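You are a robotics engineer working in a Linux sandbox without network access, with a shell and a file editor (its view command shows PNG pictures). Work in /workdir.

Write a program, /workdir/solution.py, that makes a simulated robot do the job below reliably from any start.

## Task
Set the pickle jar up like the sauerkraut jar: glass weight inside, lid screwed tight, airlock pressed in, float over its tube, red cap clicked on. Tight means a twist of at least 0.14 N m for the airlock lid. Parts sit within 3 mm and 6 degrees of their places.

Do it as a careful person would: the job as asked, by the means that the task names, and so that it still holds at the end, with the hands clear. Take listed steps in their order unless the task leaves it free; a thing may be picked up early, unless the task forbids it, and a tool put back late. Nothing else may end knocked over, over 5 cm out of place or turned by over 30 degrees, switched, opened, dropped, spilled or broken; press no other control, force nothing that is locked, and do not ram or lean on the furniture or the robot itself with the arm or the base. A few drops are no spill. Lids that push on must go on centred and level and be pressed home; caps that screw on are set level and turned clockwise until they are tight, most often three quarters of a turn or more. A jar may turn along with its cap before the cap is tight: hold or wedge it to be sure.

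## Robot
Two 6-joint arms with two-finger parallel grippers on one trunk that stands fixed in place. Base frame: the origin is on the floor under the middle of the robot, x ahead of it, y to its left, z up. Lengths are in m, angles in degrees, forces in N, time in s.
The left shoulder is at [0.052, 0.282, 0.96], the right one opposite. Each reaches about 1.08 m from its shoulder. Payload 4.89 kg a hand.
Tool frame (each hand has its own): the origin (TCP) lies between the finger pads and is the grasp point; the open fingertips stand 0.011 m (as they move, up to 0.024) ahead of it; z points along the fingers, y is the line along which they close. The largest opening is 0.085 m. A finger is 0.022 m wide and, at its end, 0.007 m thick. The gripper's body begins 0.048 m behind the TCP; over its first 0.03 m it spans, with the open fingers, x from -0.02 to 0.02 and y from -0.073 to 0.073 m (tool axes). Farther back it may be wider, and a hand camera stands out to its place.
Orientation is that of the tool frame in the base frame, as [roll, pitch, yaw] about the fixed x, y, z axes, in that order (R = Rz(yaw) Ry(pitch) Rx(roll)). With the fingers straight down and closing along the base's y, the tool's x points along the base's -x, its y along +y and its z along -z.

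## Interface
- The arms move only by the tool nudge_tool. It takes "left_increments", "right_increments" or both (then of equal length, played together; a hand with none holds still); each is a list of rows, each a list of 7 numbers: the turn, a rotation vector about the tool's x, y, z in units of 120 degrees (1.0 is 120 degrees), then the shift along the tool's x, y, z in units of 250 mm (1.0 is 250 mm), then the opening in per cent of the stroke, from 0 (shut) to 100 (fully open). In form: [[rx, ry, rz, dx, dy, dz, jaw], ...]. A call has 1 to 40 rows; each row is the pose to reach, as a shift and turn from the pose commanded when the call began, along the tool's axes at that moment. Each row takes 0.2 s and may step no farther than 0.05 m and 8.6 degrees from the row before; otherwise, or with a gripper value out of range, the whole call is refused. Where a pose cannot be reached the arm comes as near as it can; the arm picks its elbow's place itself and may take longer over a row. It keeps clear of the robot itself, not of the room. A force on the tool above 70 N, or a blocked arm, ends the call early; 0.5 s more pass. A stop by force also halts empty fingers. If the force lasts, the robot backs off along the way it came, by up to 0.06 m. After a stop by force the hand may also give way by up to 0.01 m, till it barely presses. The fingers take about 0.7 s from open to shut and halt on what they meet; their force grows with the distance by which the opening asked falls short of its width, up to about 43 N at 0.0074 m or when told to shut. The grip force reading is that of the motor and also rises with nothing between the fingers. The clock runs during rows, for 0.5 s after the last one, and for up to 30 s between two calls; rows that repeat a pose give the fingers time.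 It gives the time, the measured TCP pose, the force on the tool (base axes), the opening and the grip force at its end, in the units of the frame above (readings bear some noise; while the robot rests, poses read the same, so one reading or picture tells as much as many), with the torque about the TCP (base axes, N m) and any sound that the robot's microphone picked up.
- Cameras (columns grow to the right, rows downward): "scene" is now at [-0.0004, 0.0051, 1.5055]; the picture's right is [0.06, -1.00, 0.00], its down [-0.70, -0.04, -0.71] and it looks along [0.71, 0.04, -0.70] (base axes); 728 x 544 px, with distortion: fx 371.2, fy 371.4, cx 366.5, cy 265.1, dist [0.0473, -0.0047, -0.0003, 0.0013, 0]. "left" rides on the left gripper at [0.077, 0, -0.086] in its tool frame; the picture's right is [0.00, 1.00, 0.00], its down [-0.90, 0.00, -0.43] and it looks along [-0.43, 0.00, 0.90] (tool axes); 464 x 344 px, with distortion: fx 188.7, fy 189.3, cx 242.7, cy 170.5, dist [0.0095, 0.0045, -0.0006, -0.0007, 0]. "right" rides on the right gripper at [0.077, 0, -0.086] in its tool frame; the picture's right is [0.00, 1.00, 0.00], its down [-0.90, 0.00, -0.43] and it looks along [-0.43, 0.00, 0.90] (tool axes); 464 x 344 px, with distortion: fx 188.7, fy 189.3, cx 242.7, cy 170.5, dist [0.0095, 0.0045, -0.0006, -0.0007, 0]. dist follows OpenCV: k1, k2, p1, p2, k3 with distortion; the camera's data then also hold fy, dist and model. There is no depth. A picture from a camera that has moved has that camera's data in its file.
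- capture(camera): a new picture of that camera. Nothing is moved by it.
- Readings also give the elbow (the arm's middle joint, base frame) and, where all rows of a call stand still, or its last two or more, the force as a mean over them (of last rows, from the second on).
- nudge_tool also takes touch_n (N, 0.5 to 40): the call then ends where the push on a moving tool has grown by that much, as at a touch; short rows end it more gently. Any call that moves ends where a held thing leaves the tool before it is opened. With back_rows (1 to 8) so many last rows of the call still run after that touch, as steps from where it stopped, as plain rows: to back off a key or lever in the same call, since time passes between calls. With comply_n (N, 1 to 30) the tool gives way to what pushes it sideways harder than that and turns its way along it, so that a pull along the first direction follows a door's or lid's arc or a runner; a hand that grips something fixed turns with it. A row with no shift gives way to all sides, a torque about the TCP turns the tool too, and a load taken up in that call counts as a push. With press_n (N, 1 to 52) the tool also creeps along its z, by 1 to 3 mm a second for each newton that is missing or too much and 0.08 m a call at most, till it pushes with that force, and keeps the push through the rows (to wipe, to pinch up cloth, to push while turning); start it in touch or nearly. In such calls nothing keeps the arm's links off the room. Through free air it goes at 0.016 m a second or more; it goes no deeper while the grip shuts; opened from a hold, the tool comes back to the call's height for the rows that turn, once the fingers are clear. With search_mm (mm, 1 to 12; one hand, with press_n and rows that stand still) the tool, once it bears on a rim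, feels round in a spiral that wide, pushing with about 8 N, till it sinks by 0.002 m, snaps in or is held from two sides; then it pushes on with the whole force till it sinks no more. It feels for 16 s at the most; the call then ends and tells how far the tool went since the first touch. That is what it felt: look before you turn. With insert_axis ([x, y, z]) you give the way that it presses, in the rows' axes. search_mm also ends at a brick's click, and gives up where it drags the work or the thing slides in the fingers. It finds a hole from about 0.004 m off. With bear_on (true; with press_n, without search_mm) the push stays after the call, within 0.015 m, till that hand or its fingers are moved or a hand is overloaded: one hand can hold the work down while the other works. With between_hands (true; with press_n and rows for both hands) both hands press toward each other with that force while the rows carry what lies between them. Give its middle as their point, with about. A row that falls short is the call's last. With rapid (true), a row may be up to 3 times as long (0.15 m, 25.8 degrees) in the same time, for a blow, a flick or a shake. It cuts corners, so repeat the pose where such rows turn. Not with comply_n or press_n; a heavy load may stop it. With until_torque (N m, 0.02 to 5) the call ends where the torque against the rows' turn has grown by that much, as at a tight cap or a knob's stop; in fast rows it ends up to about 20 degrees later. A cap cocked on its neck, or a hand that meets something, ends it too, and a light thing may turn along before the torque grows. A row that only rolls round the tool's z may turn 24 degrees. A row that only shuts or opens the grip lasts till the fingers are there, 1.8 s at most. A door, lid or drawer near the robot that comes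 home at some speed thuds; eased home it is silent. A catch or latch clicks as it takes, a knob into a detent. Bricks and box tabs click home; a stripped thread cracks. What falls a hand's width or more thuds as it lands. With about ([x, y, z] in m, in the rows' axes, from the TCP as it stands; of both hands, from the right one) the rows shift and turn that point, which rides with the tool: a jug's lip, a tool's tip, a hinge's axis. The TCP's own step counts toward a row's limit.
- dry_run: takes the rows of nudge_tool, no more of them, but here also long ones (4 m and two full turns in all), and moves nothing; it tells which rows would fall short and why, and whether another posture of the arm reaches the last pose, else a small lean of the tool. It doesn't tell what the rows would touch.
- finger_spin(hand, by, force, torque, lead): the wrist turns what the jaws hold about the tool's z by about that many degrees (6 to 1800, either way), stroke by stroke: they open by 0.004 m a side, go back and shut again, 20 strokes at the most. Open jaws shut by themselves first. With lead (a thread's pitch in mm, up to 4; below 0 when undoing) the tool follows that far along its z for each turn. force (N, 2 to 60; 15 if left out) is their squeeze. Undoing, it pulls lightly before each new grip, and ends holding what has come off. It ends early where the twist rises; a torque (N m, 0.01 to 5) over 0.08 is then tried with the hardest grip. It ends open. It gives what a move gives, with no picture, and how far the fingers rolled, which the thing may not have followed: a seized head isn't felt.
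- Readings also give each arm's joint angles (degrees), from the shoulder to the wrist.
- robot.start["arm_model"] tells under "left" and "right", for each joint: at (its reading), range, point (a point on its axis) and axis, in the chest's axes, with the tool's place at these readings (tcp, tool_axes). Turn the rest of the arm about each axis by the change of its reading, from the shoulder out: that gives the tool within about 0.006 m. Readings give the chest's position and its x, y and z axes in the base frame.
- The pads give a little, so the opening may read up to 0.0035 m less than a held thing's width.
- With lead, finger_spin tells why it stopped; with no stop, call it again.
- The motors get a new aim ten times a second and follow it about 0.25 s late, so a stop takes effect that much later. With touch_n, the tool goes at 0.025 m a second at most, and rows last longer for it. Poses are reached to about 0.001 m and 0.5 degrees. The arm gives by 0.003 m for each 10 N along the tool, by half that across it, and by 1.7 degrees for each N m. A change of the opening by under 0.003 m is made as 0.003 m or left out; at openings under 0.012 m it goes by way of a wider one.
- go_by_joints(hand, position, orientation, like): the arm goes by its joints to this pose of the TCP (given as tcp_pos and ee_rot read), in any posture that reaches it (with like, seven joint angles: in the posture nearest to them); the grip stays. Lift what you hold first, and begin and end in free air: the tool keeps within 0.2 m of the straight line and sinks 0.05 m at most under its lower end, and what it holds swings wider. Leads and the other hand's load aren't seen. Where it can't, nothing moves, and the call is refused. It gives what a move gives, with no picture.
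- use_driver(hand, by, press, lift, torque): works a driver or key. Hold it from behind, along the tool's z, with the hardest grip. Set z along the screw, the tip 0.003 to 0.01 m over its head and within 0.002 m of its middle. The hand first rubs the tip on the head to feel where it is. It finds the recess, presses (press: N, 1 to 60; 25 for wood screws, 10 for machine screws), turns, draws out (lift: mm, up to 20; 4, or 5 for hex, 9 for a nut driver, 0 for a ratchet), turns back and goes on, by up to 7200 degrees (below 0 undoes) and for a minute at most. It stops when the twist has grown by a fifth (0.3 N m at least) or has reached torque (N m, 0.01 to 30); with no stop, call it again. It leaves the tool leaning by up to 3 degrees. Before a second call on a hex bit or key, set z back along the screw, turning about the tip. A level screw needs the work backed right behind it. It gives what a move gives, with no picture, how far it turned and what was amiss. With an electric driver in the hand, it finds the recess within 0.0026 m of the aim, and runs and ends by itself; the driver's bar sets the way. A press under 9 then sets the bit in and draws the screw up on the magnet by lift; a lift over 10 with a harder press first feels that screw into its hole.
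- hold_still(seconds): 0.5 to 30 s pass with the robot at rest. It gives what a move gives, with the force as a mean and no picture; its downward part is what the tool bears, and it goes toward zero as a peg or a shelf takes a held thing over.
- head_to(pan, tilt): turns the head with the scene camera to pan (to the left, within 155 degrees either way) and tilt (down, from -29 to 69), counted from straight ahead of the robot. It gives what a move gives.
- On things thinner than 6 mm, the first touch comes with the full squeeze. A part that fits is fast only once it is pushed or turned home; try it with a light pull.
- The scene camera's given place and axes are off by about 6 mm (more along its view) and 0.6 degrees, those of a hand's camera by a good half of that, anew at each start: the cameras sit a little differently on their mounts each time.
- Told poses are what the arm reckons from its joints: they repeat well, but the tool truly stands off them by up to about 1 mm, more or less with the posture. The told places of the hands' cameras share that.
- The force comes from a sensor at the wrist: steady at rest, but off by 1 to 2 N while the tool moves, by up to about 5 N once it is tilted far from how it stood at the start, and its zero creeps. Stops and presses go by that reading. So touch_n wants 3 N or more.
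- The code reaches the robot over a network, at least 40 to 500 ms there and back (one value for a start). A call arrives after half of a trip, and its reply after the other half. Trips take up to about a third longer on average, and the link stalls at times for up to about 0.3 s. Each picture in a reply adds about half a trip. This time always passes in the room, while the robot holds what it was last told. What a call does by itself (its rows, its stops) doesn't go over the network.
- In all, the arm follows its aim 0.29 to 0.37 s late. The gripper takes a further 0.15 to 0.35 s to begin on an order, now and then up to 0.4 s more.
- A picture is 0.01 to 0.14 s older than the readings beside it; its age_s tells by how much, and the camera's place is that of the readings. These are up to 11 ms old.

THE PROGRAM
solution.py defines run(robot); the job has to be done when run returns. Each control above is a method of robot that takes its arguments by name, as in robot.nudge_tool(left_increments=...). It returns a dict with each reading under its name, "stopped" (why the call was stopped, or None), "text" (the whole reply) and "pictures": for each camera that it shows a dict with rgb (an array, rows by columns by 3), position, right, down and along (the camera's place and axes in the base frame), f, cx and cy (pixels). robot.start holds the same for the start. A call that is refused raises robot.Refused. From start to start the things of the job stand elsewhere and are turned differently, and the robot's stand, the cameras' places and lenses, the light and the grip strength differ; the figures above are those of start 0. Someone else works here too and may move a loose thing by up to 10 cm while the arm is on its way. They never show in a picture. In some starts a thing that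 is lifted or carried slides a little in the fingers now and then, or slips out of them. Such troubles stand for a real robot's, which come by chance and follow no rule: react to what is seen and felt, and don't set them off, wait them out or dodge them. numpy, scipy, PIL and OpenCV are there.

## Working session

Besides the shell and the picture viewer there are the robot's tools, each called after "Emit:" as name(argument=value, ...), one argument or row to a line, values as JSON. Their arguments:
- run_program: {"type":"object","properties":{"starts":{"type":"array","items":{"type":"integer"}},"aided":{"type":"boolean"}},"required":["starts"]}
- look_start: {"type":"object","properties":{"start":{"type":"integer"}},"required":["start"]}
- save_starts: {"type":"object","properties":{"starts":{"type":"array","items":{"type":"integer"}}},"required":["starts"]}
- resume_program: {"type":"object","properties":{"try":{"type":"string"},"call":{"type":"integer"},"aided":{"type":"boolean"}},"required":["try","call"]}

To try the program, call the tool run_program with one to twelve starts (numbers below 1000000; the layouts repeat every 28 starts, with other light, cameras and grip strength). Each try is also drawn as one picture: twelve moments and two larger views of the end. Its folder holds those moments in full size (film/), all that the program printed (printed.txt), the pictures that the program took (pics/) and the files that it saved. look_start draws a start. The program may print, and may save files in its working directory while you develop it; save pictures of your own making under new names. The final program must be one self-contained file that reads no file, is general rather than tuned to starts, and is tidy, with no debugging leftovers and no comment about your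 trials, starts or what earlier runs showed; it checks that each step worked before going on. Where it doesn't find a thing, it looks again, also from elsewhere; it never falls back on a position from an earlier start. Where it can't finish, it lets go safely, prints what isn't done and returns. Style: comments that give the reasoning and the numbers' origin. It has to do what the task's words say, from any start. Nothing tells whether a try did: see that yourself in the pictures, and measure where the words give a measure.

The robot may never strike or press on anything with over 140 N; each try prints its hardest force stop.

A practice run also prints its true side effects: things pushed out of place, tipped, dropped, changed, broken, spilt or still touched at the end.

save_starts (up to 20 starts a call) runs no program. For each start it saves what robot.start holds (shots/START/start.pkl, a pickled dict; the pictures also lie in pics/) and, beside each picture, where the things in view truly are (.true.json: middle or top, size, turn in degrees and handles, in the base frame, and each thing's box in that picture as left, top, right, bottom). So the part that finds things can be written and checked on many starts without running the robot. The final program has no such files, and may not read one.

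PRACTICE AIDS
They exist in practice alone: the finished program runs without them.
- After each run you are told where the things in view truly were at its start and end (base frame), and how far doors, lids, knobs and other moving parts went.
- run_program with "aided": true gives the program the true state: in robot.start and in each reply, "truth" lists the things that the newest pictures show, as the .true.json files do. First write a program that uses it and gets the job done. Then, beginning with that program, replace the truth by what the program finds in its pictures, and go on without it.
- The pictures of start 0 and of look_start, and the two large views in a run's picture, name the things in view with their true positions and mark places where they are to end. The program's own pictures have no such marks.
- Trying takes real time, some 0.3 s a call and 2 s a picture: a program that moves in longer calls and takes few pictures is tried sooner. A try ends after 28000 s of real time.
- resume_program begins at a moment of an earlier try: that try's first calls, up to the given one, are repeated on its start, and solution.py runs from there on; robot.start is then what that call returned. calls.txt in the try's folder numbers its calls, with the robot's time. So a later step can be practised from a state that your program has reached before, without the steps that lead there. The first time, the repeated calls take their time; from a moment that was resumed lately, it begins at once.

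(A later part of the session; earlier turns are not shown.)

Emit:
run_program(
  starts=[25,26,27],
  aided=true,
)

```text
start 25: the program ran to its end; ended at 18 s after 11 calls; force stops 0; side effects: none; picture: runs/012_start25/film.png
truly, at the start (base frame, m): pickle jar middle [0.788, 0.231, 0.803], turned -29.0 degrees; glass weight middle [0.917, 0.068, 0.754], turned 90.0 degrees; airlock float middle [0.749, -0.113, 0.763], turned 49.0 degrees; airlock lid middle [0.814, 0.1, 0.757], turned -112.0 degrees; airlock middle [0.772, -0.023, 0.757], turned -104.0 degrees; airlock cap middle [0.81, -0.095, 0.746], turned 93.0 degrees; drying block middle [0.89, -0.05, 0.754], turned -90.0 degrees
truly, at the end (base frame, m): pickle jar middle [0.788, 0.231, 0.803], turned -29.0 degrees; glass weight middle [0.917, 0.068, 0.754], turned 90.0 degrees; airlock float middle [0.749, -0.113, 0.763], turned 49.0 degrees; airlock lid middle [0.814, 0.1, 0.757], turned -112.0 degrees; airlock middle [0.772, -0.023, 0.757], turned -104.0 degrees; airlock cap middle [0.81, -0.095, 0.746], turned 93.0 degrees

start 26: the program ran to its end; ended at 17 s after 11 calls; force stops 0; side effects: none; picture: runs/012_start26/film.png
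truly, at the start (base frame, m): pickle jar middle [0.74, 0.141, 0.803], turned 133.0 degrees; glass weight middle [0.635, 0.281, 0.754], turned 137.0 degrees; airlock float middle [0.891, 0.026, 0.763], turned 62.0 degrees; airlock lid middle [0.966, 0.231, 0.757], turned 72.0 degrees; airlock middle [0.62, -0.037, 0.757], turned -105.0 degrees; airlock cap middle [0.794, 0.291, 0.746], turned 57.0 degrees
truly, at the end (base frame, m): pickle jar middle [0.74, 0.141, 0.803], turned 133.0 degrees; glass weight middle [0.635, 0.281, 0.754], turned 137.0 degrees; airlock float middle [0.891, 0.026, 0.763], turned 62.0 degrees; airlock lid middle [0.966, 0.231, 0.757], turned 72.0 degrees; airlock middle [0.62, -0.037, 0.757], turned -105.0 degrees; airlock cap middle [0.794, 0.291, 0.746], turned 57.0 degrees

start 27: the program ran to its end; ended at 18 s after 11 calls; force stops 0; side effects: none; picture: runs/012_start27/film.png
truly, at the start (base frame, m): pickle jar middle [0.897, 0.095, 0.803], turned 99.0 degrees; glass weight middle [0.874, 0.235, 0.754], turned 49.0 degrees; airlock float middle [0.674, -0.05, 0.763], turned 90.0 degrees; airlock lid middle [0.759, 0.195, 0.757], turned -133.0 degrees; airlock middle [0.73, -0.079, 0.757], turned -105.0 degrees; airlock cap middle [0.691, 0.066, 0.746], turned 166.0 degrees
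truly, at the end (base frame, m): pickle jar middle [0.897, 0.095, 0.803], turned 99.0 degrees; glass weight middle [0.874, 0.235, 0.754], turned 49.0 degrees; airlock float middle [0.674, -0.05, 0.763], turned 90.0 degrees; airlock lid middle [0.759, 0.195, 0.757], turned -133.0 degrees; airlock middle [0.73, -0.079, 0.757], turned -105.0 degrees; airlock cap middle [0.691, 0.066, 0.746], turned 166.0 degrees
```

```bash
cd /workdir && ls -la . src dev && cat src/10_geometry.py src/20_arm.py
```

```text
.:
total 84
drwxr-xr-x  9 agent agent  4096 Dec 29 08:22 .
drwxr-xr-x 22 root  root   4096 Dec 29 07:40 ..
drwxr-xr-x  2 agent agent  4096 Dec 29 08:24 dev
-rw-r--r--  1 agent agent   176 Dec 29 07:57 e0r.npy
-rw-r--r--  1 agent agent  1019 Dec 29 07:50 kin0.py
-rw-r--r--  1 agent agent   871 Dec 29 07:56 m1.py
-rw-r--r--  1 agent agent   738 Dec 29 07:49 mont.py
drwxr-xr-x  2 agent agent  4096 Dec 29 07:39 pics
drwxr-xr-x 36 agent agent  4096 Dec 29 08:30 runs
drwxr-xr-x 30 agent agent  4096 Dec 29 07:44 shots
-rw-r--r--  1 agent agent 25945 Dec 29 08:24 solution.py
drwxr-xr-x  2 agent agent  4096 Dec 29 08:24 src
drwxr-xr-x  3 agent agent  4096 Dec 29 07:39 start0
-rw-r--r--  1 agent agent   512 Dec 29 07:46 summ.py
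drwxr-xr-x  2 agent agent  4096 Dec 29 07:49 v

dev:
total 44
drwxr-xr-x 2 agent agent 4096 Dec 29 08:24 .
drwxr-xr-x 9 agent agent 4096 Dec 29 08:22 ..
-rw-r--r-- 1 agent agent 4287 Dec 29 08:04 base.py
-rw-r--r-- 1 agent agent 1462 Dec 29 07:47 e1.py
-rw-r--r-- 1 agent agent 1626 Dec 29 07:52 e2.py
-rw-r--r-- 1 agent agent 1477 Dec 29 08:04 e3.py
-rw-r--r-- 1 agent agent 1498 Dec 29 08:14 e4.py
-rw-r--r-- 1 agent agent 1987 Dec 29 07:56 meas.py
-rw-r--r-- 1 agent agent  701 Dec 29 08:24 survey.py
-rw-r--r-- 1 agent agent 2172 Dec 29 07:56 tools.py

src:
total 40
drwxr-xr-x 2 agent agent  4096 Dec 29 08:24 .
drwxr-xr-x 9 agent agent  4096 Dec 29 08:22 ..
-rw-r--r-- 1 agent agent  6013 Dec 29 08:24 10_geometry.py
-rw-r--r-- 1 agent agent  5667 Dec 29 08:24 20_arm.py
-rw-r--r-- 1 agent agent 10075 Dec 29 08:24 30_plan.py
-rw-r--r-- 1 agent agent  3489 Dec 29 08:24 40_hand.py
"""Sets the pickle jar up like the sauerkraut jar: weight, lid, airlock, float, cap.

Every part is a solid of revolution of known size. The hand cameras find the parts by
colour and place them by fitting their outlines; a small planner picks hand, grip and way
from a model of the arms and of all that stands on the table. Lengths are in m, angles in
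degrees, forces in N; places are in the robot's base frame unless a comment says otherwise.
"""
import heapq
import math

import cv2
import numpy as np
from scipy.spatial.transform import Rotation

UP = np.array([0.0, 0.0, 1.0])
TABLE = 0.74  # height of the table top


class Trouble(Exception):
    """A step did not work; it may be tried again after a new look."""


# ---------------------------------------------------------------- geometry

def norm(v):
    return np.linalg.norm(v, axis=-1)


def unit(v):
    return v / np.maximum(norm(v), 1e-12)[..., None]


def dot(a, b):
    return np.sum(a * b, axis=-1)


def turned(R, v):
    """R v, for stacks of rotations and vectors."""
    return np.sum(R * np.asarray(v)[..., None, :], axis=-1)


def spin(vector):
    """The rotation about a vector by its length in degrees."""
    return Rotation.from_rotvec(vector, degrees=True).as_matrix()


def angle_between(a, b):
    return math.degrees(math.acos(np.clip(dot(a, b), -1, 1)))


def attitude(yaw, tilt):
    """Tool axes whose fingers close level and lean from straight down towards the heading yaw.

    With a positive tilt the hand's camera hangs below the gripper, with a negative one above.
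    """
    yaw, tilt = np.broadcast_arrays(np.radians(yaw), np.radians(tilt))
    y = np.stack([-np.sin(yaw), np.cos(yaw), 0 * yaw], -1)
    z = np.stack([np.sin(tilt) * np.cos(yaw), np.sin(tilt) * np.sin(yaw), -np.cos(tilt)], -1)
    return np.stack([np.cross(y, z), y, z], -1)


def frame(axis, x=(1.0, 0.0, 0.0)):
    """Axes whose z is the given axis and whose x lies as near to the given x as it can."""
    y = unit(np.cross(axis, x))
    return np.stack([np.cross(y, axis), y, axis], -1)


# ---------------------------------------------------------------- the things

# Outer shapes as stacked cylinders (radius, from, to) along each thing's axis, measured in
# close pictures of the parts. The lid's wings count as a cylinder as wide as they reach.
SHAPES = {
    "jar": [(0.041, 0.0, 0.110), (0.034, 0.110, 0.126)],
    "weight": [(0.027, 0.0, 0.010), (0.009, 0.010, 0.028)],
    "lid": [(0.037, 0.0, 0.018), (0.029, 0.018, 0.033)],
    "airlock": [(0.0175, 0.017, 0.086), (0.005, 0.0, 0.017)],
    "float": [(0.0115, 0.0, 0.047)],
    "cap": [(0.0205, 0.0, 0.012)],
    "sauerkraut": [(0.041, 0.0, 0.146), (0.0205, 0.146, 0.217)],
    "idle hand": [(0.11, -0.02, 0.40)],  # round the other gripper, its camera and its wrist
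}
JAR_MOUTH = 0.030  # inner radius of the jar's neck
BLOCK = np.array([0.070, 0.070, 0.028])  # the drying block
# The leaflet's stand: half depth and half width of its base plate, and the top edge (x, z) of
# the board that leans over the plate from its +x side.
STAND_DEPTH, STAND_WIDTH, STAND_TOP = 0.0965, 0.21, (-0.06, 0.265)

# Height of each part's lower end over the table once it is in its place, as on the
# sauerkraut jar; the weight lies on the pickles.
SEATS = {"weight": 0.094, "lid": 0.112, "airlock": 0.129, "float": 0.149, "cap": 0.205}


class Thing:
    """A thing with the middle of its lower end at origin; the z of its axes is its own up."""

    def __init__(self, kind, origin, axes=np.eye(3)):
        self.kind, self.origin, self.axes = kind, np.array(origin, float), np.array(axes, float)

    @property
    def axis(self):
        return self.axes[:, 2]

    @property
    def lying(self):
        return abs(self.axis[2]) < 0.5

    @property
    def middle(self):
        length = max(top for _, _, top in SHAPES[self.kind]) if self.kind in SHAPES else 0.0
        return self.origin + self.axis * length / 2

    def carried(self, p, R):
        """The thing in the base frame, if it is given in the frame of a tool at p, R."""
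        return Thing(self.kind, p + R @ self.origin, R @ self.axes)

    def seen_from(self, p, R):
        """The thing in the frame of a tool at p, R."""
        return Thing(self.kind, R.T @ (self.origin - p), R.T @ self.axes)

    def distance(self, points):
        """How far points are outside the thing; never more than they truly are."""
        x, y, z = np.moveaxis((points - self.origin) @ self.axes, -1, 0)
        if self.kind == "block":
            return outside(abs(x) - BLOCK[0] / 2, abs(y) - BLOCK[1] / 2, z - BLOCK[2])
        if self.kind == "stand":
            top_x, top_z = STAND_TOP
            slopes = []
            for side in (-1, 1):
                run = STAND_DEPTH - side * top_x
                slopes.append(((side * x - STAND_DEPTH) * top_z + z * run) / math.hypot(top_z, run))
            return outside(np.maximum(np.maximum(*slopes), z - top_z), abs(y) - STAND_WIDTH)
        r = np.hypot(x, y)
        solid = np.min([outside(r - radius, np.maximum(low - z, z - high))
                        for radius, low, high in SHAPES[self.kind]], axis=0)
        if self.kind == "jar":  # open down to the pickles
            return np.maximum(solid, np.minimum(JAR_MOUTH - r, z - SEATS["weight"]))
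        return solid

    def spheres(self):
        """Points on the thing's rims, as spheres (x, y, z, radius) without size."""
        t = np.radians(np.arange(0, 360, 30))
        rims = [np.stack([radius * np.cos(t), radius * np.sin(t), z + 0 * t], -1)
                for radius, low, high in SHAPES[self.kind] for z in (low, high)]
        points = self.origin + np.concatenate(rims) @ self.axes.T
        return np.concatenate([points, np.zeros((len(points), 1))], -1)


def outside(*excesses):
    """Signed distance to a box-like body, from how far a point exceeds each pair of its faces."""
    return (np.sqrt(sum(np.maximum(e, 0) ** 2 for e in excesses))
            + np.minimum(np.max(excesses, axis=0), 0))


# ---------------------------------------------------------------- the arms' model

# From robot.start["arm_model"], for the right arm; the left one is its mirror image.
ARM_BASE = np.array([0.06, -0.42, 0.96])
UPPER_ARM, FOREARM, WRIST_LINK, TOOL_LENGTH = 0.425, 0.392, 0.100, 0.242
SHOULDER_OFFSET, FOREARM_OFFSET, WRIST_OFFSET = 0.138, 0.007, 0.134  # beside the arm's plane
# Joint ranges to plan in: a few degrees inside the true ones, and clear of the stretched elbow
# and the stretched wrist, where small moves of the tool take large moves of the joints.
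JOINT_LOW = np.array([-40.0, -60.0, 12.0, -20.0, 20.0, -171.0])
JOINT_HIGH = np.array([80.0, 108.0, 150.0, 230.0, 160.0, 171.0])
MIRROR = {"right": np.ones(3), "left": np.array([1.0, -1.0, 1.0])}
FULLY_OPEN = 0.085
PAD = 0.011  # half the width of a finger pad


def joints_for(side, p, R):
    """Joint angles (elbow up, as at the start) for tool poses; NaN where there are none."""
    m = MIRROR[side]
    x, z = R[..., 0] * m, R[..., 2] * m
    wrist = p * m - TOOL_LENGTH * z - ARM_BASE
    with np.errstate(invalid="ignore"):
        pan = np.arctan2(wrist[..., 1], wrist[..., 0]) - np.arcsin(WRIST_OFFSET / norm(wrist[..., :2]))
        ahead = np.stack([np.cos(pan), np.sin(pan), 0 * pan], -1)
        pitch = np.arctan2(-dot(z, ahead), -z[..., 2])
        link = np.cos(pitch)[..., None] * ahead - np.sin(pitch)[..., None] * UP
        reach = wrist - WRIST_LINK * link
        out, rise = dot(reach, ahead), reach[..., 2]
        elbow = np.arccos((out**2 + rise**2 - UPPER_ARM**2 - FOREARM**2) / (2 * UPPER_ARM * FOREARM))
        lift = np.arctan2(out, rise) - np.arctan2(FOREARM * np.sin(elbow), UPPER_ARM + FOREARM * np.cos(elbow))
        swing = np.arccos(dot(z, np.cross(UP, ahead)))
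        roll = np.arctan2(dot(np.cross(x, link), z), -dot(link, x))
    return np.degrees(np.stack(np.broadcast_arrays(pan, lift, elbow, lift + elbow - pitch, swing, roll), -1))


def in_range(q):
    return np.all((q >= JOINT_LOW) & (q <= JOINT_HIGH), axis=-1)


def arm_pose(side, q):
    """Tool place, tool axes and the corners of the arm's links for joint angles."""
    pan, lift, elbow, bend, swing, roll = np.moveaxis(np.radians(q)[..., None], -2, 0)
    ahead = np.concatenate([np.cos(pan), np.sin(pan), 0 * pan], -1)
    beside = np.cross(UP, ahead)
    pitch = lift + elbow - bend
    link = np.cos(pitch) * ahead - np.sin(pitch) * UP
    z = np.cos(swing) * beside + np.sin(swing) * np.cross(beside, link)
    x = -np.cos(roll) * link - np.sin(roll) * np.cross(z, link)
    upper = UPPER_ARM * (np.sin(lift) * ahead + np.cos(lift) * UP)
    lower = upper + FOREARM * (np.sin(lift + elbow) * ahead + np.cos(lift + elbow) * UP)
    wrist = lower + WRIST_OFFSET * beside
    corners = [SHOULDER_OFFSET * beside, upper + SHOULDER_OFFSET * beside, upper + FOREARM_OFFSET * beside,
               lower + FOREARM_OFFSET * beside, wrist, wrist + WRIST_LINK * link]
    m = MIRROR[side]
    corners = (np.stack(corners, -2) + ARM_BASE) * m
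    x, z = x * m, z * m
    return corners[..., -1, :] + TOOL_LENGTH * z, np.stack([x, np.cross(z, x), z], -1), corners


def arm_spheres(side, q):
    """Spheres (x, y, z, radius) round the links; the joint housings reach past the corners."""
    corners = arm_pose(side, q)[2]
    spheres = []
    for link, radius, shares in ((0, 0.062, np.linspace(0.2, 1, 7)), (1, 0.066, (-0.1, 0.5, 1.0)),
                                 (2, 0.046, np.linspace(0.1, 0.9, 8)), (3, 0.046, (-0.12, 0.15, 0.5)),
                                 (4, 0.046, (-0.2, 0.15, 0.5))):
        a, b = corners[..., link, None, :], corners[..., link + 1, None, :]
        centres = a + np.array(shares)[:, None] * (b - a)
        spheres.append(np.concatenate([centres, np.full(centres.shape[:-1] + (1,), radius)], -1))
    return np.concatenate(spheres, -2)


def fingertip(gap):
    """How far the fingertips stand ahead of the TCP: they swing on links 57.5 mm long."""
    return math.sqrt(0.0575**2 - (gap / 2 - 0.0055) ** 2) - 0.033


def pad_spheres(gap):
    """Points on the two finger pads in the tool frame, as spheres without size."""
    return np.array([(x, side * (gap / 2 + y), fingertip(gap) - z, 0.0) for side in (-1, 1)
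                     for x in np.linspace(-PAD, PAD, 5) for y in (0.0, 0.008) for z in (0.0, 0.012, 0.028)])


def hand_spheres(gap):
    """Spheres round the rest of the hand in the tool frame: knuckles, body, plug and camera."""
    half, tip = gap / 2, fingertip(gap)
    knuckle = [(0.007, half + 0.012, tip - 0.040, 0.008), (0.007, half + 0.024, tip - 0.051, 0.009),
               (0.006, half / 2 + 0.041, tip - 0.072, 0.010), (0.006, 0.060, -0.080, 0.012),
               (0.013, half / 2 + 0.011, tip / 2 - 0.062, 0.007)]
    spheres = [(i * x, j * y, z, r) for x, y, z, r in knuckle for i in (-1, 1) for j in (-1, 1)]
    spheres += [(0, 0, z, 0.044) for z in (-0.100, -0.130, -0.160, -0.190, -0.225, -0.260)]
    return np.array(spheres + [(0.083, 0, -0.098, 0.022), (0.056, 0, -0.113, 0.014), (-0.044, 0, -0.102, 0.022)])


def placed(spheres, p, R):
    """Spheres of the tool frame in the base frame, for each tool pose."""
    centres = p[..., None, :] + spheres[:, :3] @ np.swapaxes(R, -1, -2)
    return np.concatenate([centres, np.broadcast_to(spheres[:, 3:], centres.shape[:-1] + (1,))], -1)


def room_for(spheres, things, floor=TABLE):
    """The least distance from each set of spheres to the things and to the table top."""
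    centres, radii = spheres[..., :3], spheres[..., 3]
    gaps = [centres[..., 2] - floor] + [thing.distance(centres) for thing in things]
    return np.min(np.min(gaps, axis=0) - radii, axis=-1)
```

```bash
cd /workdir && cat src/30_plan.py src/40_hand.py dev/survey.py dev/tools.py
```

```text
# ---------------------------------------------------------------- planning

# For each part: its width where it is held, and the lowest level on it that a finger may reach
# while it stands upright. That is over the weight's disc, over the table for lid and cap, and
# high on the float so that most of it can go into the airlock before it is let go.
HOLDS = {"weight": (0.018, 0.013), "lid": (0.074, 0.003), "airlock": (0.035, 0.045),
         "float": (0.023, 0.034), "cap": (0.041, 0.0015)}
# Height over the table of the rim that each part has to pass on its way to its seat.
RIMS = {"weight": 0.126, "lid": 0.126, "airlock": 0.146, "float": 0.215, "cap": 0.215}
HOVER = 0.020  # a part waits this far over that rim for a last look
LOOK_HEIGHT = 0.055  # the open hand waits this far over its grip for a last look
RELEASE = 0.008  # how much wider than a part the fingers open to let it go
HEADINGS = np.arange(-180.0, 180.0, 10.0)


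class Grip:
    """One way to take a part: hand, tool pose, opening on the way down and the part in the tool."""

    def __init__(self, side, p, R, opening, thing, cost):
        self.side, self.p, self.R, self.opening, self.cost = side, p, R, opening, cost
        self.held = thing.seen_from(p, R)


def tilt_for(held):
    """The tool's tilt at which the part that it holds stands upright."""
    return math.degrees(math.atan2(-held.axis[0], -held.axis[2]))


def corner_drop(tilt):
    """How far a pad's lowest corner lies under the middle of its square end."""
    return PAD * (abs(math.cos(math.radians(tilt))) + abs(math.sin(math.radians(tilt))))


def pose_costs(side, p, R, gap, things, rises, own=()):
    """What it costs to go straight down onto each tool pose; infinite where it can't be done.

    The pads need 1.5 mm beside other things and the hand 6 mm, as places are known to about
    1 mm; the links need 12 mm, as their model is rough. More room than that is cheaper, and so
    are a bent elbow and a bent wrist. The things in own are those that the pads work on.
    """
    raised = p[:, None] + np.array(rises)[:, None] * UP
    q = joints_for(side, raised, R[:, None])
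    costs = np.full(len(p), np.inf)
    ok = in_range(q).all(-1)
    if not ok.any():
        return costs
    raised, q, R = raised[ok], q[ok], R[ok, None]
    pads = room_for(placed(pad_spheres(gap), raised, R), things, floor=-np.inf).min(-1) - 0.0015
    hand = placed(hand_spheres(gap), raised, R)
    body = np.minimum(room_for(hand, things) - 0.006, room_for(hand, own, floor=-np.inf) + 0.002).min(-1)
    links = room_for(arm_spheres(side, q), [*things, *own]).min(-1) - 0.012
    cost = (3 * np.exp(-pads / 0.003) + 1.5 * np.exp(-body / 0.006) + 1.5 * np.exp(-links / 0.012)
            + np.exp(-(q[..., 2].min(-1) - JOINT_LOW[2]) / 10) + (abs(q[:, 0, 4] - 90) / 70) ** 2
            + 0.3 * (q[:, 0, 5] / 170) ** 2)
    costs[ok] = np.where(np.min([pads, body, links], axis=0) > 0, cost, np.inf)
    return costs


def grip_families(thing):
    """Tool poses that take a part across its axis, in families that hold it in the same way.

    The part's axis runs through the middle of the pads' square ends, which gives a long line
    of contact at any tilt. Yields tilt, tool places and tool axes.
    """
    width, lowest = HOLDS[thing.kind]
    centre = np.array([0, 0, fingertip(width) - PAD])
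    if not thing.lying:
        for tilt in (0, 12, -12, 24, -24, 36, -36, -48):
            R = attitude(HEADINGS, tilt)
            yield tilt, thing.origin + (lowest + corner_drop(tilt)) * UP - R @ centre, R
        return
    # A part on its side is taken from above, with the tool rolled a little about it if need be.
    axes = frame(thing.axis, UP)
    for tilt in (sign * t for t in (40, 50, 60, 75, 90, 105, 120, 135) for sign in (1, -1)):
        R = axes @ attitude(np.array([0, 10, -10, 20, -20]) + (180 if tilt > 0 else 0), tilt)
        outward = -unit(R[..., 2] - dot(R[..., 2], thing.axis)[:, None] * thing.axis)
        levels = (0.040, 0.050, 0.060, 0.070, 0.078) if thing.kind == "airlock" else (lowest + corner_drop(tilt),)
        for level in levels:
            p = thing.origin + level * thing.axis - R @ centre
            low = placed(pad_spheres(width + 0.006), p, R)[..., 2].min(-1)
            shift = np.maximum(TABLE + 0.0025 - low, 0) / outward[:, 2]
            keep = shift < 0.007  # farther out, the pads would miss the part's widest line
            yield tilt, (p + shift[:, None] * outward)[keep], R[keep]


def grips(thing, side, things):
    """The cheapest grip of each family for one hand."""
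    width = HOLDS[thing.kind][0]
    for tilt, p, R in grip_families(thing):
        options = []
        # Narrower jaws fit between things but leave less room for error about the part.
        for play, dearer in ((0.016, 0.0), (0.010, 0.3), (0.006, 1.0)):
            opening = min(width + play, FULLY_OPEN)
            costs = pose_costs(side, p, R, opening, things, (0, 0.015, 0.035, LOOK_HEIGHT), [thing])
            costs += dearer + 4 * abs(R[:, 2, 1]) + 0.6 * (R[:, 2, 2] + 1)
            if np.isfinite(costs).any():
                best = np.argmin(costs)
                options.append(Grip(side, p[best], R[best], opening, thing, costs[best]))
        if options:
            yield min(options, key=lambda grip: grip.cost)


def seat_pose(held, origin, heading):
    """Tool poses at which the held part stands upright with its lower end at origin."""
    R = attitude(heading, tilt_for(held))
    return origin - R @ held.origin, R


def seat_costs(held, side, jar, things):
    """What it costs to bring the held part down onto the jar, for each of HEADINGS."""
    kind, tilt = held.kind, tilt_for(held)
    if abs(tilt) > 92:
        return np.full(len(HEADINGS), np.inf)
    lowest = RIMS[kind] - HOLDS[kind][1] + 0.003 if kind == "float" else SEATS[kind]
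    travel = RIMS[kind] + HOVER - lowest
    p, R = seat_pose(held, jar.origin + lowest * UP, HEADINGS)
    stack = [t for t in things if norm((t.origin - jar.origin)[:2]) < 0.01]
    others = [t for t in things if t not in stack]
    costs = pose_costs(side, p, R, HOLDS[kind][0] + RELEASE, others, (0, travel / 2, travel + 0.01), stack)
    return costs + (tilt / 70) ** 2


def best_transfer(thing, jar, things):
    """The cheapest grip from which the same hand can seat the part, or None."""
    best, least = None, np.inf
    for side in MIRROR:
        for grip in grips(thing, side, things[side]):
            cost = grip.cost + seat_costs(grip.held, side, jar, things[side]).min()
            if thing.kind == "airlock":  # held near its middle, it pivots least under a push
                cost += (dot(np.array([0, 0, 0.012]) - grip.held.origin, grip.held.axis) - 0.05) ** 2 / 0.03**2
            if cost < least:
                best, least = grip, cost
    return best, least


def leg(side, start, end, step):
    """Tool poses from start to end: a straight line, turning as the joints would, eased at both ends."""
    (p0, R0), (p1, R1) = start, end
    q0, q1 = joints_for(side, p0, R0), joints_for(side, p1, R1)
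    axes = arm_pose(side, q0 + np.linspace(0, 1, 9)[:, None] * (q1 - q0))[1]
    turn = np.degrees((Rotation.from_matrix(axes[1:]) * Rotation.from_matrix(axes[:-1]).inv()).magnitude())
    # Easing makes the middle 1.5 times as fast as the mean; a row may turn 8.6 degrees.
    count = max(2, math.ceil(1.5 * max(norm(p1 - p0) / step, 8 * turn.max() / 7.5)))
    t = np.arange(1, count + 1)[:, None] / count
    t = t * t * (3 - 2 * t)
    return p0 + t * (p1 - p0), arm_pose(side, q0 + t * (q1 - q0))[1]


def route(side, start, goal, gap, things, held=None):
    """The corners of the shortest clear way from start to goal, through raised and drawn-in poses."""
    tool = np.concatenate([pad_spheres(gap), hand_spheres(gap)] + ([held.spheres()] if held else []))

    def room(p, R):
        q = joints_for(side, p, R)
        clear = np.minimum(room_for(placed(tool, p, R), things), room_for(arm_spheres(side, q), things))
        return q, np.where(np.isnan(clear), -1.0, clear)

    nodes = [start, goal]
    for p, R in (start, goal):
        inward = unit((ARM_BASE * MIRROR[side] - p) * [1, 1, 0])
        nodes += [(p + rise * UP + pull * inward, R) for rise in (0, 0.04, 0.09, 0.15, 0.22, 0.30)
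                  for pull in (0, 0.07, 0.16, 0.28) if rise or pull]
    q, clear = room(np.array([p for p, _ in nodes]), np.array([R for _, R in nodes]))
    usable = [0, 1] + [i for i in range(2, len(nodes)) if in_range(q[i]) and clear[i] > 0.015]
    if np.isnan(q[:2]).any():
        raise Trouble("the hand can't reach there")

    def passable(a, b):
        p, R = leg(side, nodes[a], nodes[b], 0.02)
        along, free = room(p, R)
        # 20 mm of room on the way, but less near an end that is itself close to something.
        need = np.minimum(0.02, np.min([clear[i] - 0.002 + 0.25 * norm(p - nodes[i][0]) for i in (0, 1)], axis=0))
        slack = np.array([3, 3, 8, 3, 8, 3])
        return (np.all((along > np.minimum(JOINT_LOW - slack, q[0] - 1)) & (along < np.maximum(JOINT_HIGH + slack, q[0] + 1)))
                and abs(np.diff(along, axis=0)).max() < 25 and np.all(free >= need))

    # Dijkstra's search, which checks a leg only when it is about to use it. Each corner costs
    # a little, and a part is carried low and by a short way, in case it should slip.
    queue, before = [(0.0, 0, 0)], {}
    while queue:
        cost, node, parent = heapq.heappop(queue)
        if node in before or (node and not passable(parent, node)):
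            continue
        before[node] = parent
        if node == 1:
            way = [1]
            while before[way[0]]:
                way.insert(0, before[way[0]])
            return [nodes[i] for i in way]
        for other in usable:
            if other not in before:
                length = norm(nodes[other][0] - nodes[node][0]) + 0.0003 * abs(q[other] - q[node]).max()
                heapq.heappush(queue, (cost + length + 0.02, other, node))
    raise Trouble("there is no clear way for the hand")


# ---------------------------------------------------------------- the hands

GIVE = np.array([0.00015, 0.00015, 0.0003])  # m per N along the tool's x, y, z, as the maker tells


class Dropped(Trouble):
    """The part is no longer between the fingers."""


class Hand:
    """One arm: its latest readings, the part it holds (in the tool frame) and its basic moves."""

    def __init__(self, robot, side):
        self.robot, self.side, self.held = robot, side, None
        self.read(robot.start)
        self.opening = min(self.gap, FULLY_OPEN)

    def read(self, reply):
        self.p = np.array(reply[self.side + "_tcp_pos"])
        self.R = Rotation.from_euler("xyz", reply[self.side + "_ee_rot"], degrees=True).as_matrix()
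        self.force = np.array(reply[self.side + "_wrist_force"])
        self.torque = np.array(reply[self.side + "_wrist_torque"])
        self.gap = reply[self.side + "_finger_gap"]

    def follow(self, places, axes, **options):
        """Plays tool poses as rows. Tells whether a stop asked for in options ended them."""
        places, axes = np.array(places), np.array(axes)
        while len(places):
            turns = Rotation.from_matrix(self.R.T @ axes[:40]).as_rotvec(degrees=True)
            # A rotation vector wraps round at 180 degrees, so such a turn takes two calls.
            count = np.argmax(np.append(norm(turns) > 170, True))
            rows = np.column_stack([turns[:count] / 120, (places[:count] - self.p) @ self.R / 0.25,
                                    np.full(count, 100 * self.opening / FULLY_OPEN)])
            reply = self.robot.nudge_tool(**{self.side + "_increments": rows.tolist()}, **options)
            self.read(reply)
            if self.held and self.gap < HOLDS[self.held.kind][0] - 0.008:
                raise Dropped(f"the {self.held.kind} left the fingers")
            if reply["stopped"]:
                if "as was asked" in reply["stopped"] or "until_torque" in options:
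                    return True
                raise Trouble(reply["stopped"])
            if "out of reach" in reply["text"]:
                raise Trouble(f"the {self.side} arm fell short")
            places, axes = places[count:], axes[count:]
        return False

    def line(self, p, R=None, step=0.015, **options):
        """Goes straight to a pose close by, in rows of at most step."""
        turn = np.zeros(3) if R is None else Rotation.from_matrix(R @ self.R.T).as_rotvec(degrees=True)
        count = max(1, math.ceil(max(norm(p - self.p) / step, norm(turn) / 5)))
        t = np.arange(1, count + 1)[:, None] / count
        return self.follow(self.p + t * (p - self.p), spin(t * turn) @ self.R, **options)

    def settle(self, p, R):
        """Goes to a pose close by and takes out most of what the arm misses it by."""
        for _ in range(3):
            self.line(p, R)
            if norm(p - self.p) < 0.0004 and abs(R - self.R).max() < 0.005:
                break

    def wait(self, rows=3, **options):
        """Stands still, which also gives the force as a mean."""
        return self.follow([self.p] * rows, [self.R] * rows, **options)

    def jaws(self, opening):
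        self.opening = opening
        self.wait()

    def travel(self, p, R, things):
        step = 0.025 if self.held else 0.045
        for corner in route(self.side, (self.p, self.R), (p, R), max(self.gap, self.opening), things, self.held):
            self.follow(*leg(self.side, (self.p, self.R), corner, step))


import pickle
LOG=[]
def run(robot):
    H={s:Hand(robot,s) for s in MIRROR}
    def snap(cam,tag):
        rep=robot.capture(camera=cam)
        LOG.append(dict(tag=tag,cam=cam,pic=rep['pictures'][cam],truth=rep.get('truth'),poses={s:(h.p.copy(),h.R.copy(),h.gap) for s,h in H.items()}))
    for s,y,yaw in (('right',-0.08,0),('left',0.20,0)):
        h=H[s]
        h.travel(np.array([0.58,y,1.07]),attitude(yaw,0),[]); snap(s,'near')
        h.opening=0.03
        h.travel(np.array([0.80,y,1.06]),attitude(yaw,0),[]); snap(s,'far')
        h.opening=0.085
        h.travel(np.array([0.42,-0.42,1.12])*MIRROR[s],attitude(0,0),[])
    snap('scene','scene')
    pickle.dump(LOG,open('log.pkl','wb'))
import pickle,json,numpy as np,cv2
np.set_printoptions(precision=4,suppress=True,linewidth=200)
def start(i): return pickle.load(open(f'/workdir/shots/{i}/start.pkl','rb'))
def truth(i):
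    th={}
    for c in ('scene','left','right'):
        for t in json.load(open(f'/workdir/shots/{i}/pics/000_{c}.true.json'))['things']: th[t['name']]=t
    return th
def proj(pic,P):
    q=(np.asarray(P)-pic['position'])@np.array([pic['right'],pic['down'],pic['along']]).T
    z=np.maximum(q[...,2],1e-3);x=q[...,0]/z;y=q[...,1]/z
    k1,k2,p1,p2,k3=pic['dist'];r=np.minimum(x*x+y*y,4);g=1+r*(k1+r*(k2+r*k3))
    return np.stack([pic['f']*(x*g+2*p1*x*y+p2*(r+2*x*x))+pic['cx'],pic['fy']*(y*g+p1*(r+2*y*y)+2*p2*x*y)+pic['cy']],-1)
def ortho(pic,z,x0,x1,y0,y1,res):
    X,Y=np.meshgrid(np.arange(x1,x0,-res),np.arange(y1,y0,-res),indexing='ij')
    uv=proj(pic,np.stack([X,Y,0*X+z],-1)).astype(np.float32)
    return cv2.remap(pic['rgb'],uv[...,0],uv[...,1],cv2.INTER_LINEAR)
def grid(ims,cols):
    h=max(i.shape[0] for i in ims); w=max(i.shape[1] for i in ims)
    ims=[cv2.copyMakeBorder(i,0,h-i.shape[0],0,w-i.shape[1],0) for i in ims]
    while len(ims)%cols: ims.append(np.zeros_like(ims[0]))
    return np.vstack([np.hstack(ims[k:k+cols]) for k in range(0,len(ims),cols)])
def save(name,im): cv2.imwrite('/workdir/v/'+name+'.png',np.ascontiguousarray(im[:,:,::-1]))
def zoom(pic,c,half,n=460,up=(0,0,1),pts=None):
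    "virtual camera looking at c; the window is +-half m at c"
    c=np.array(c,float);a=c-pic['position'];a/=np.linalg.norm(a)
    up=np.array(up,float)
    if abs(a@up)>0.98: up=np.array([1.,0,0])
    r=np.cross(a,up);r/=np.linalg.norm(r);d=np.cross(a,r)
    g=(np.arange(n)-(n-1)/2)/(n/2)*half
    P=c+g[None,:,None]*r+g[:,None,None]*d
    uv=proj(pic,P).astype(np.float32)
    im=cv2.remap(pic['rgb'],uv[...,0],uv[...,1],cv2.INTER_CUBIC)
    if pts is not None:
        v=np.asarray(pts).reshape(-1,3)-pic['position'];v=v*(np.linalg.norm(c-pic['position'])/(v@a))[:,None]
        for x,y in zip(v@r,v@d):
            x=int(round(x/half*n/2+(n-1)/2));y=int(round(y/half*n/2+(n-1)/2))
            if 0<=x<n and 0<=y<n: im[y:y+2,x:x+2]=(0,255,255)
    return im
```

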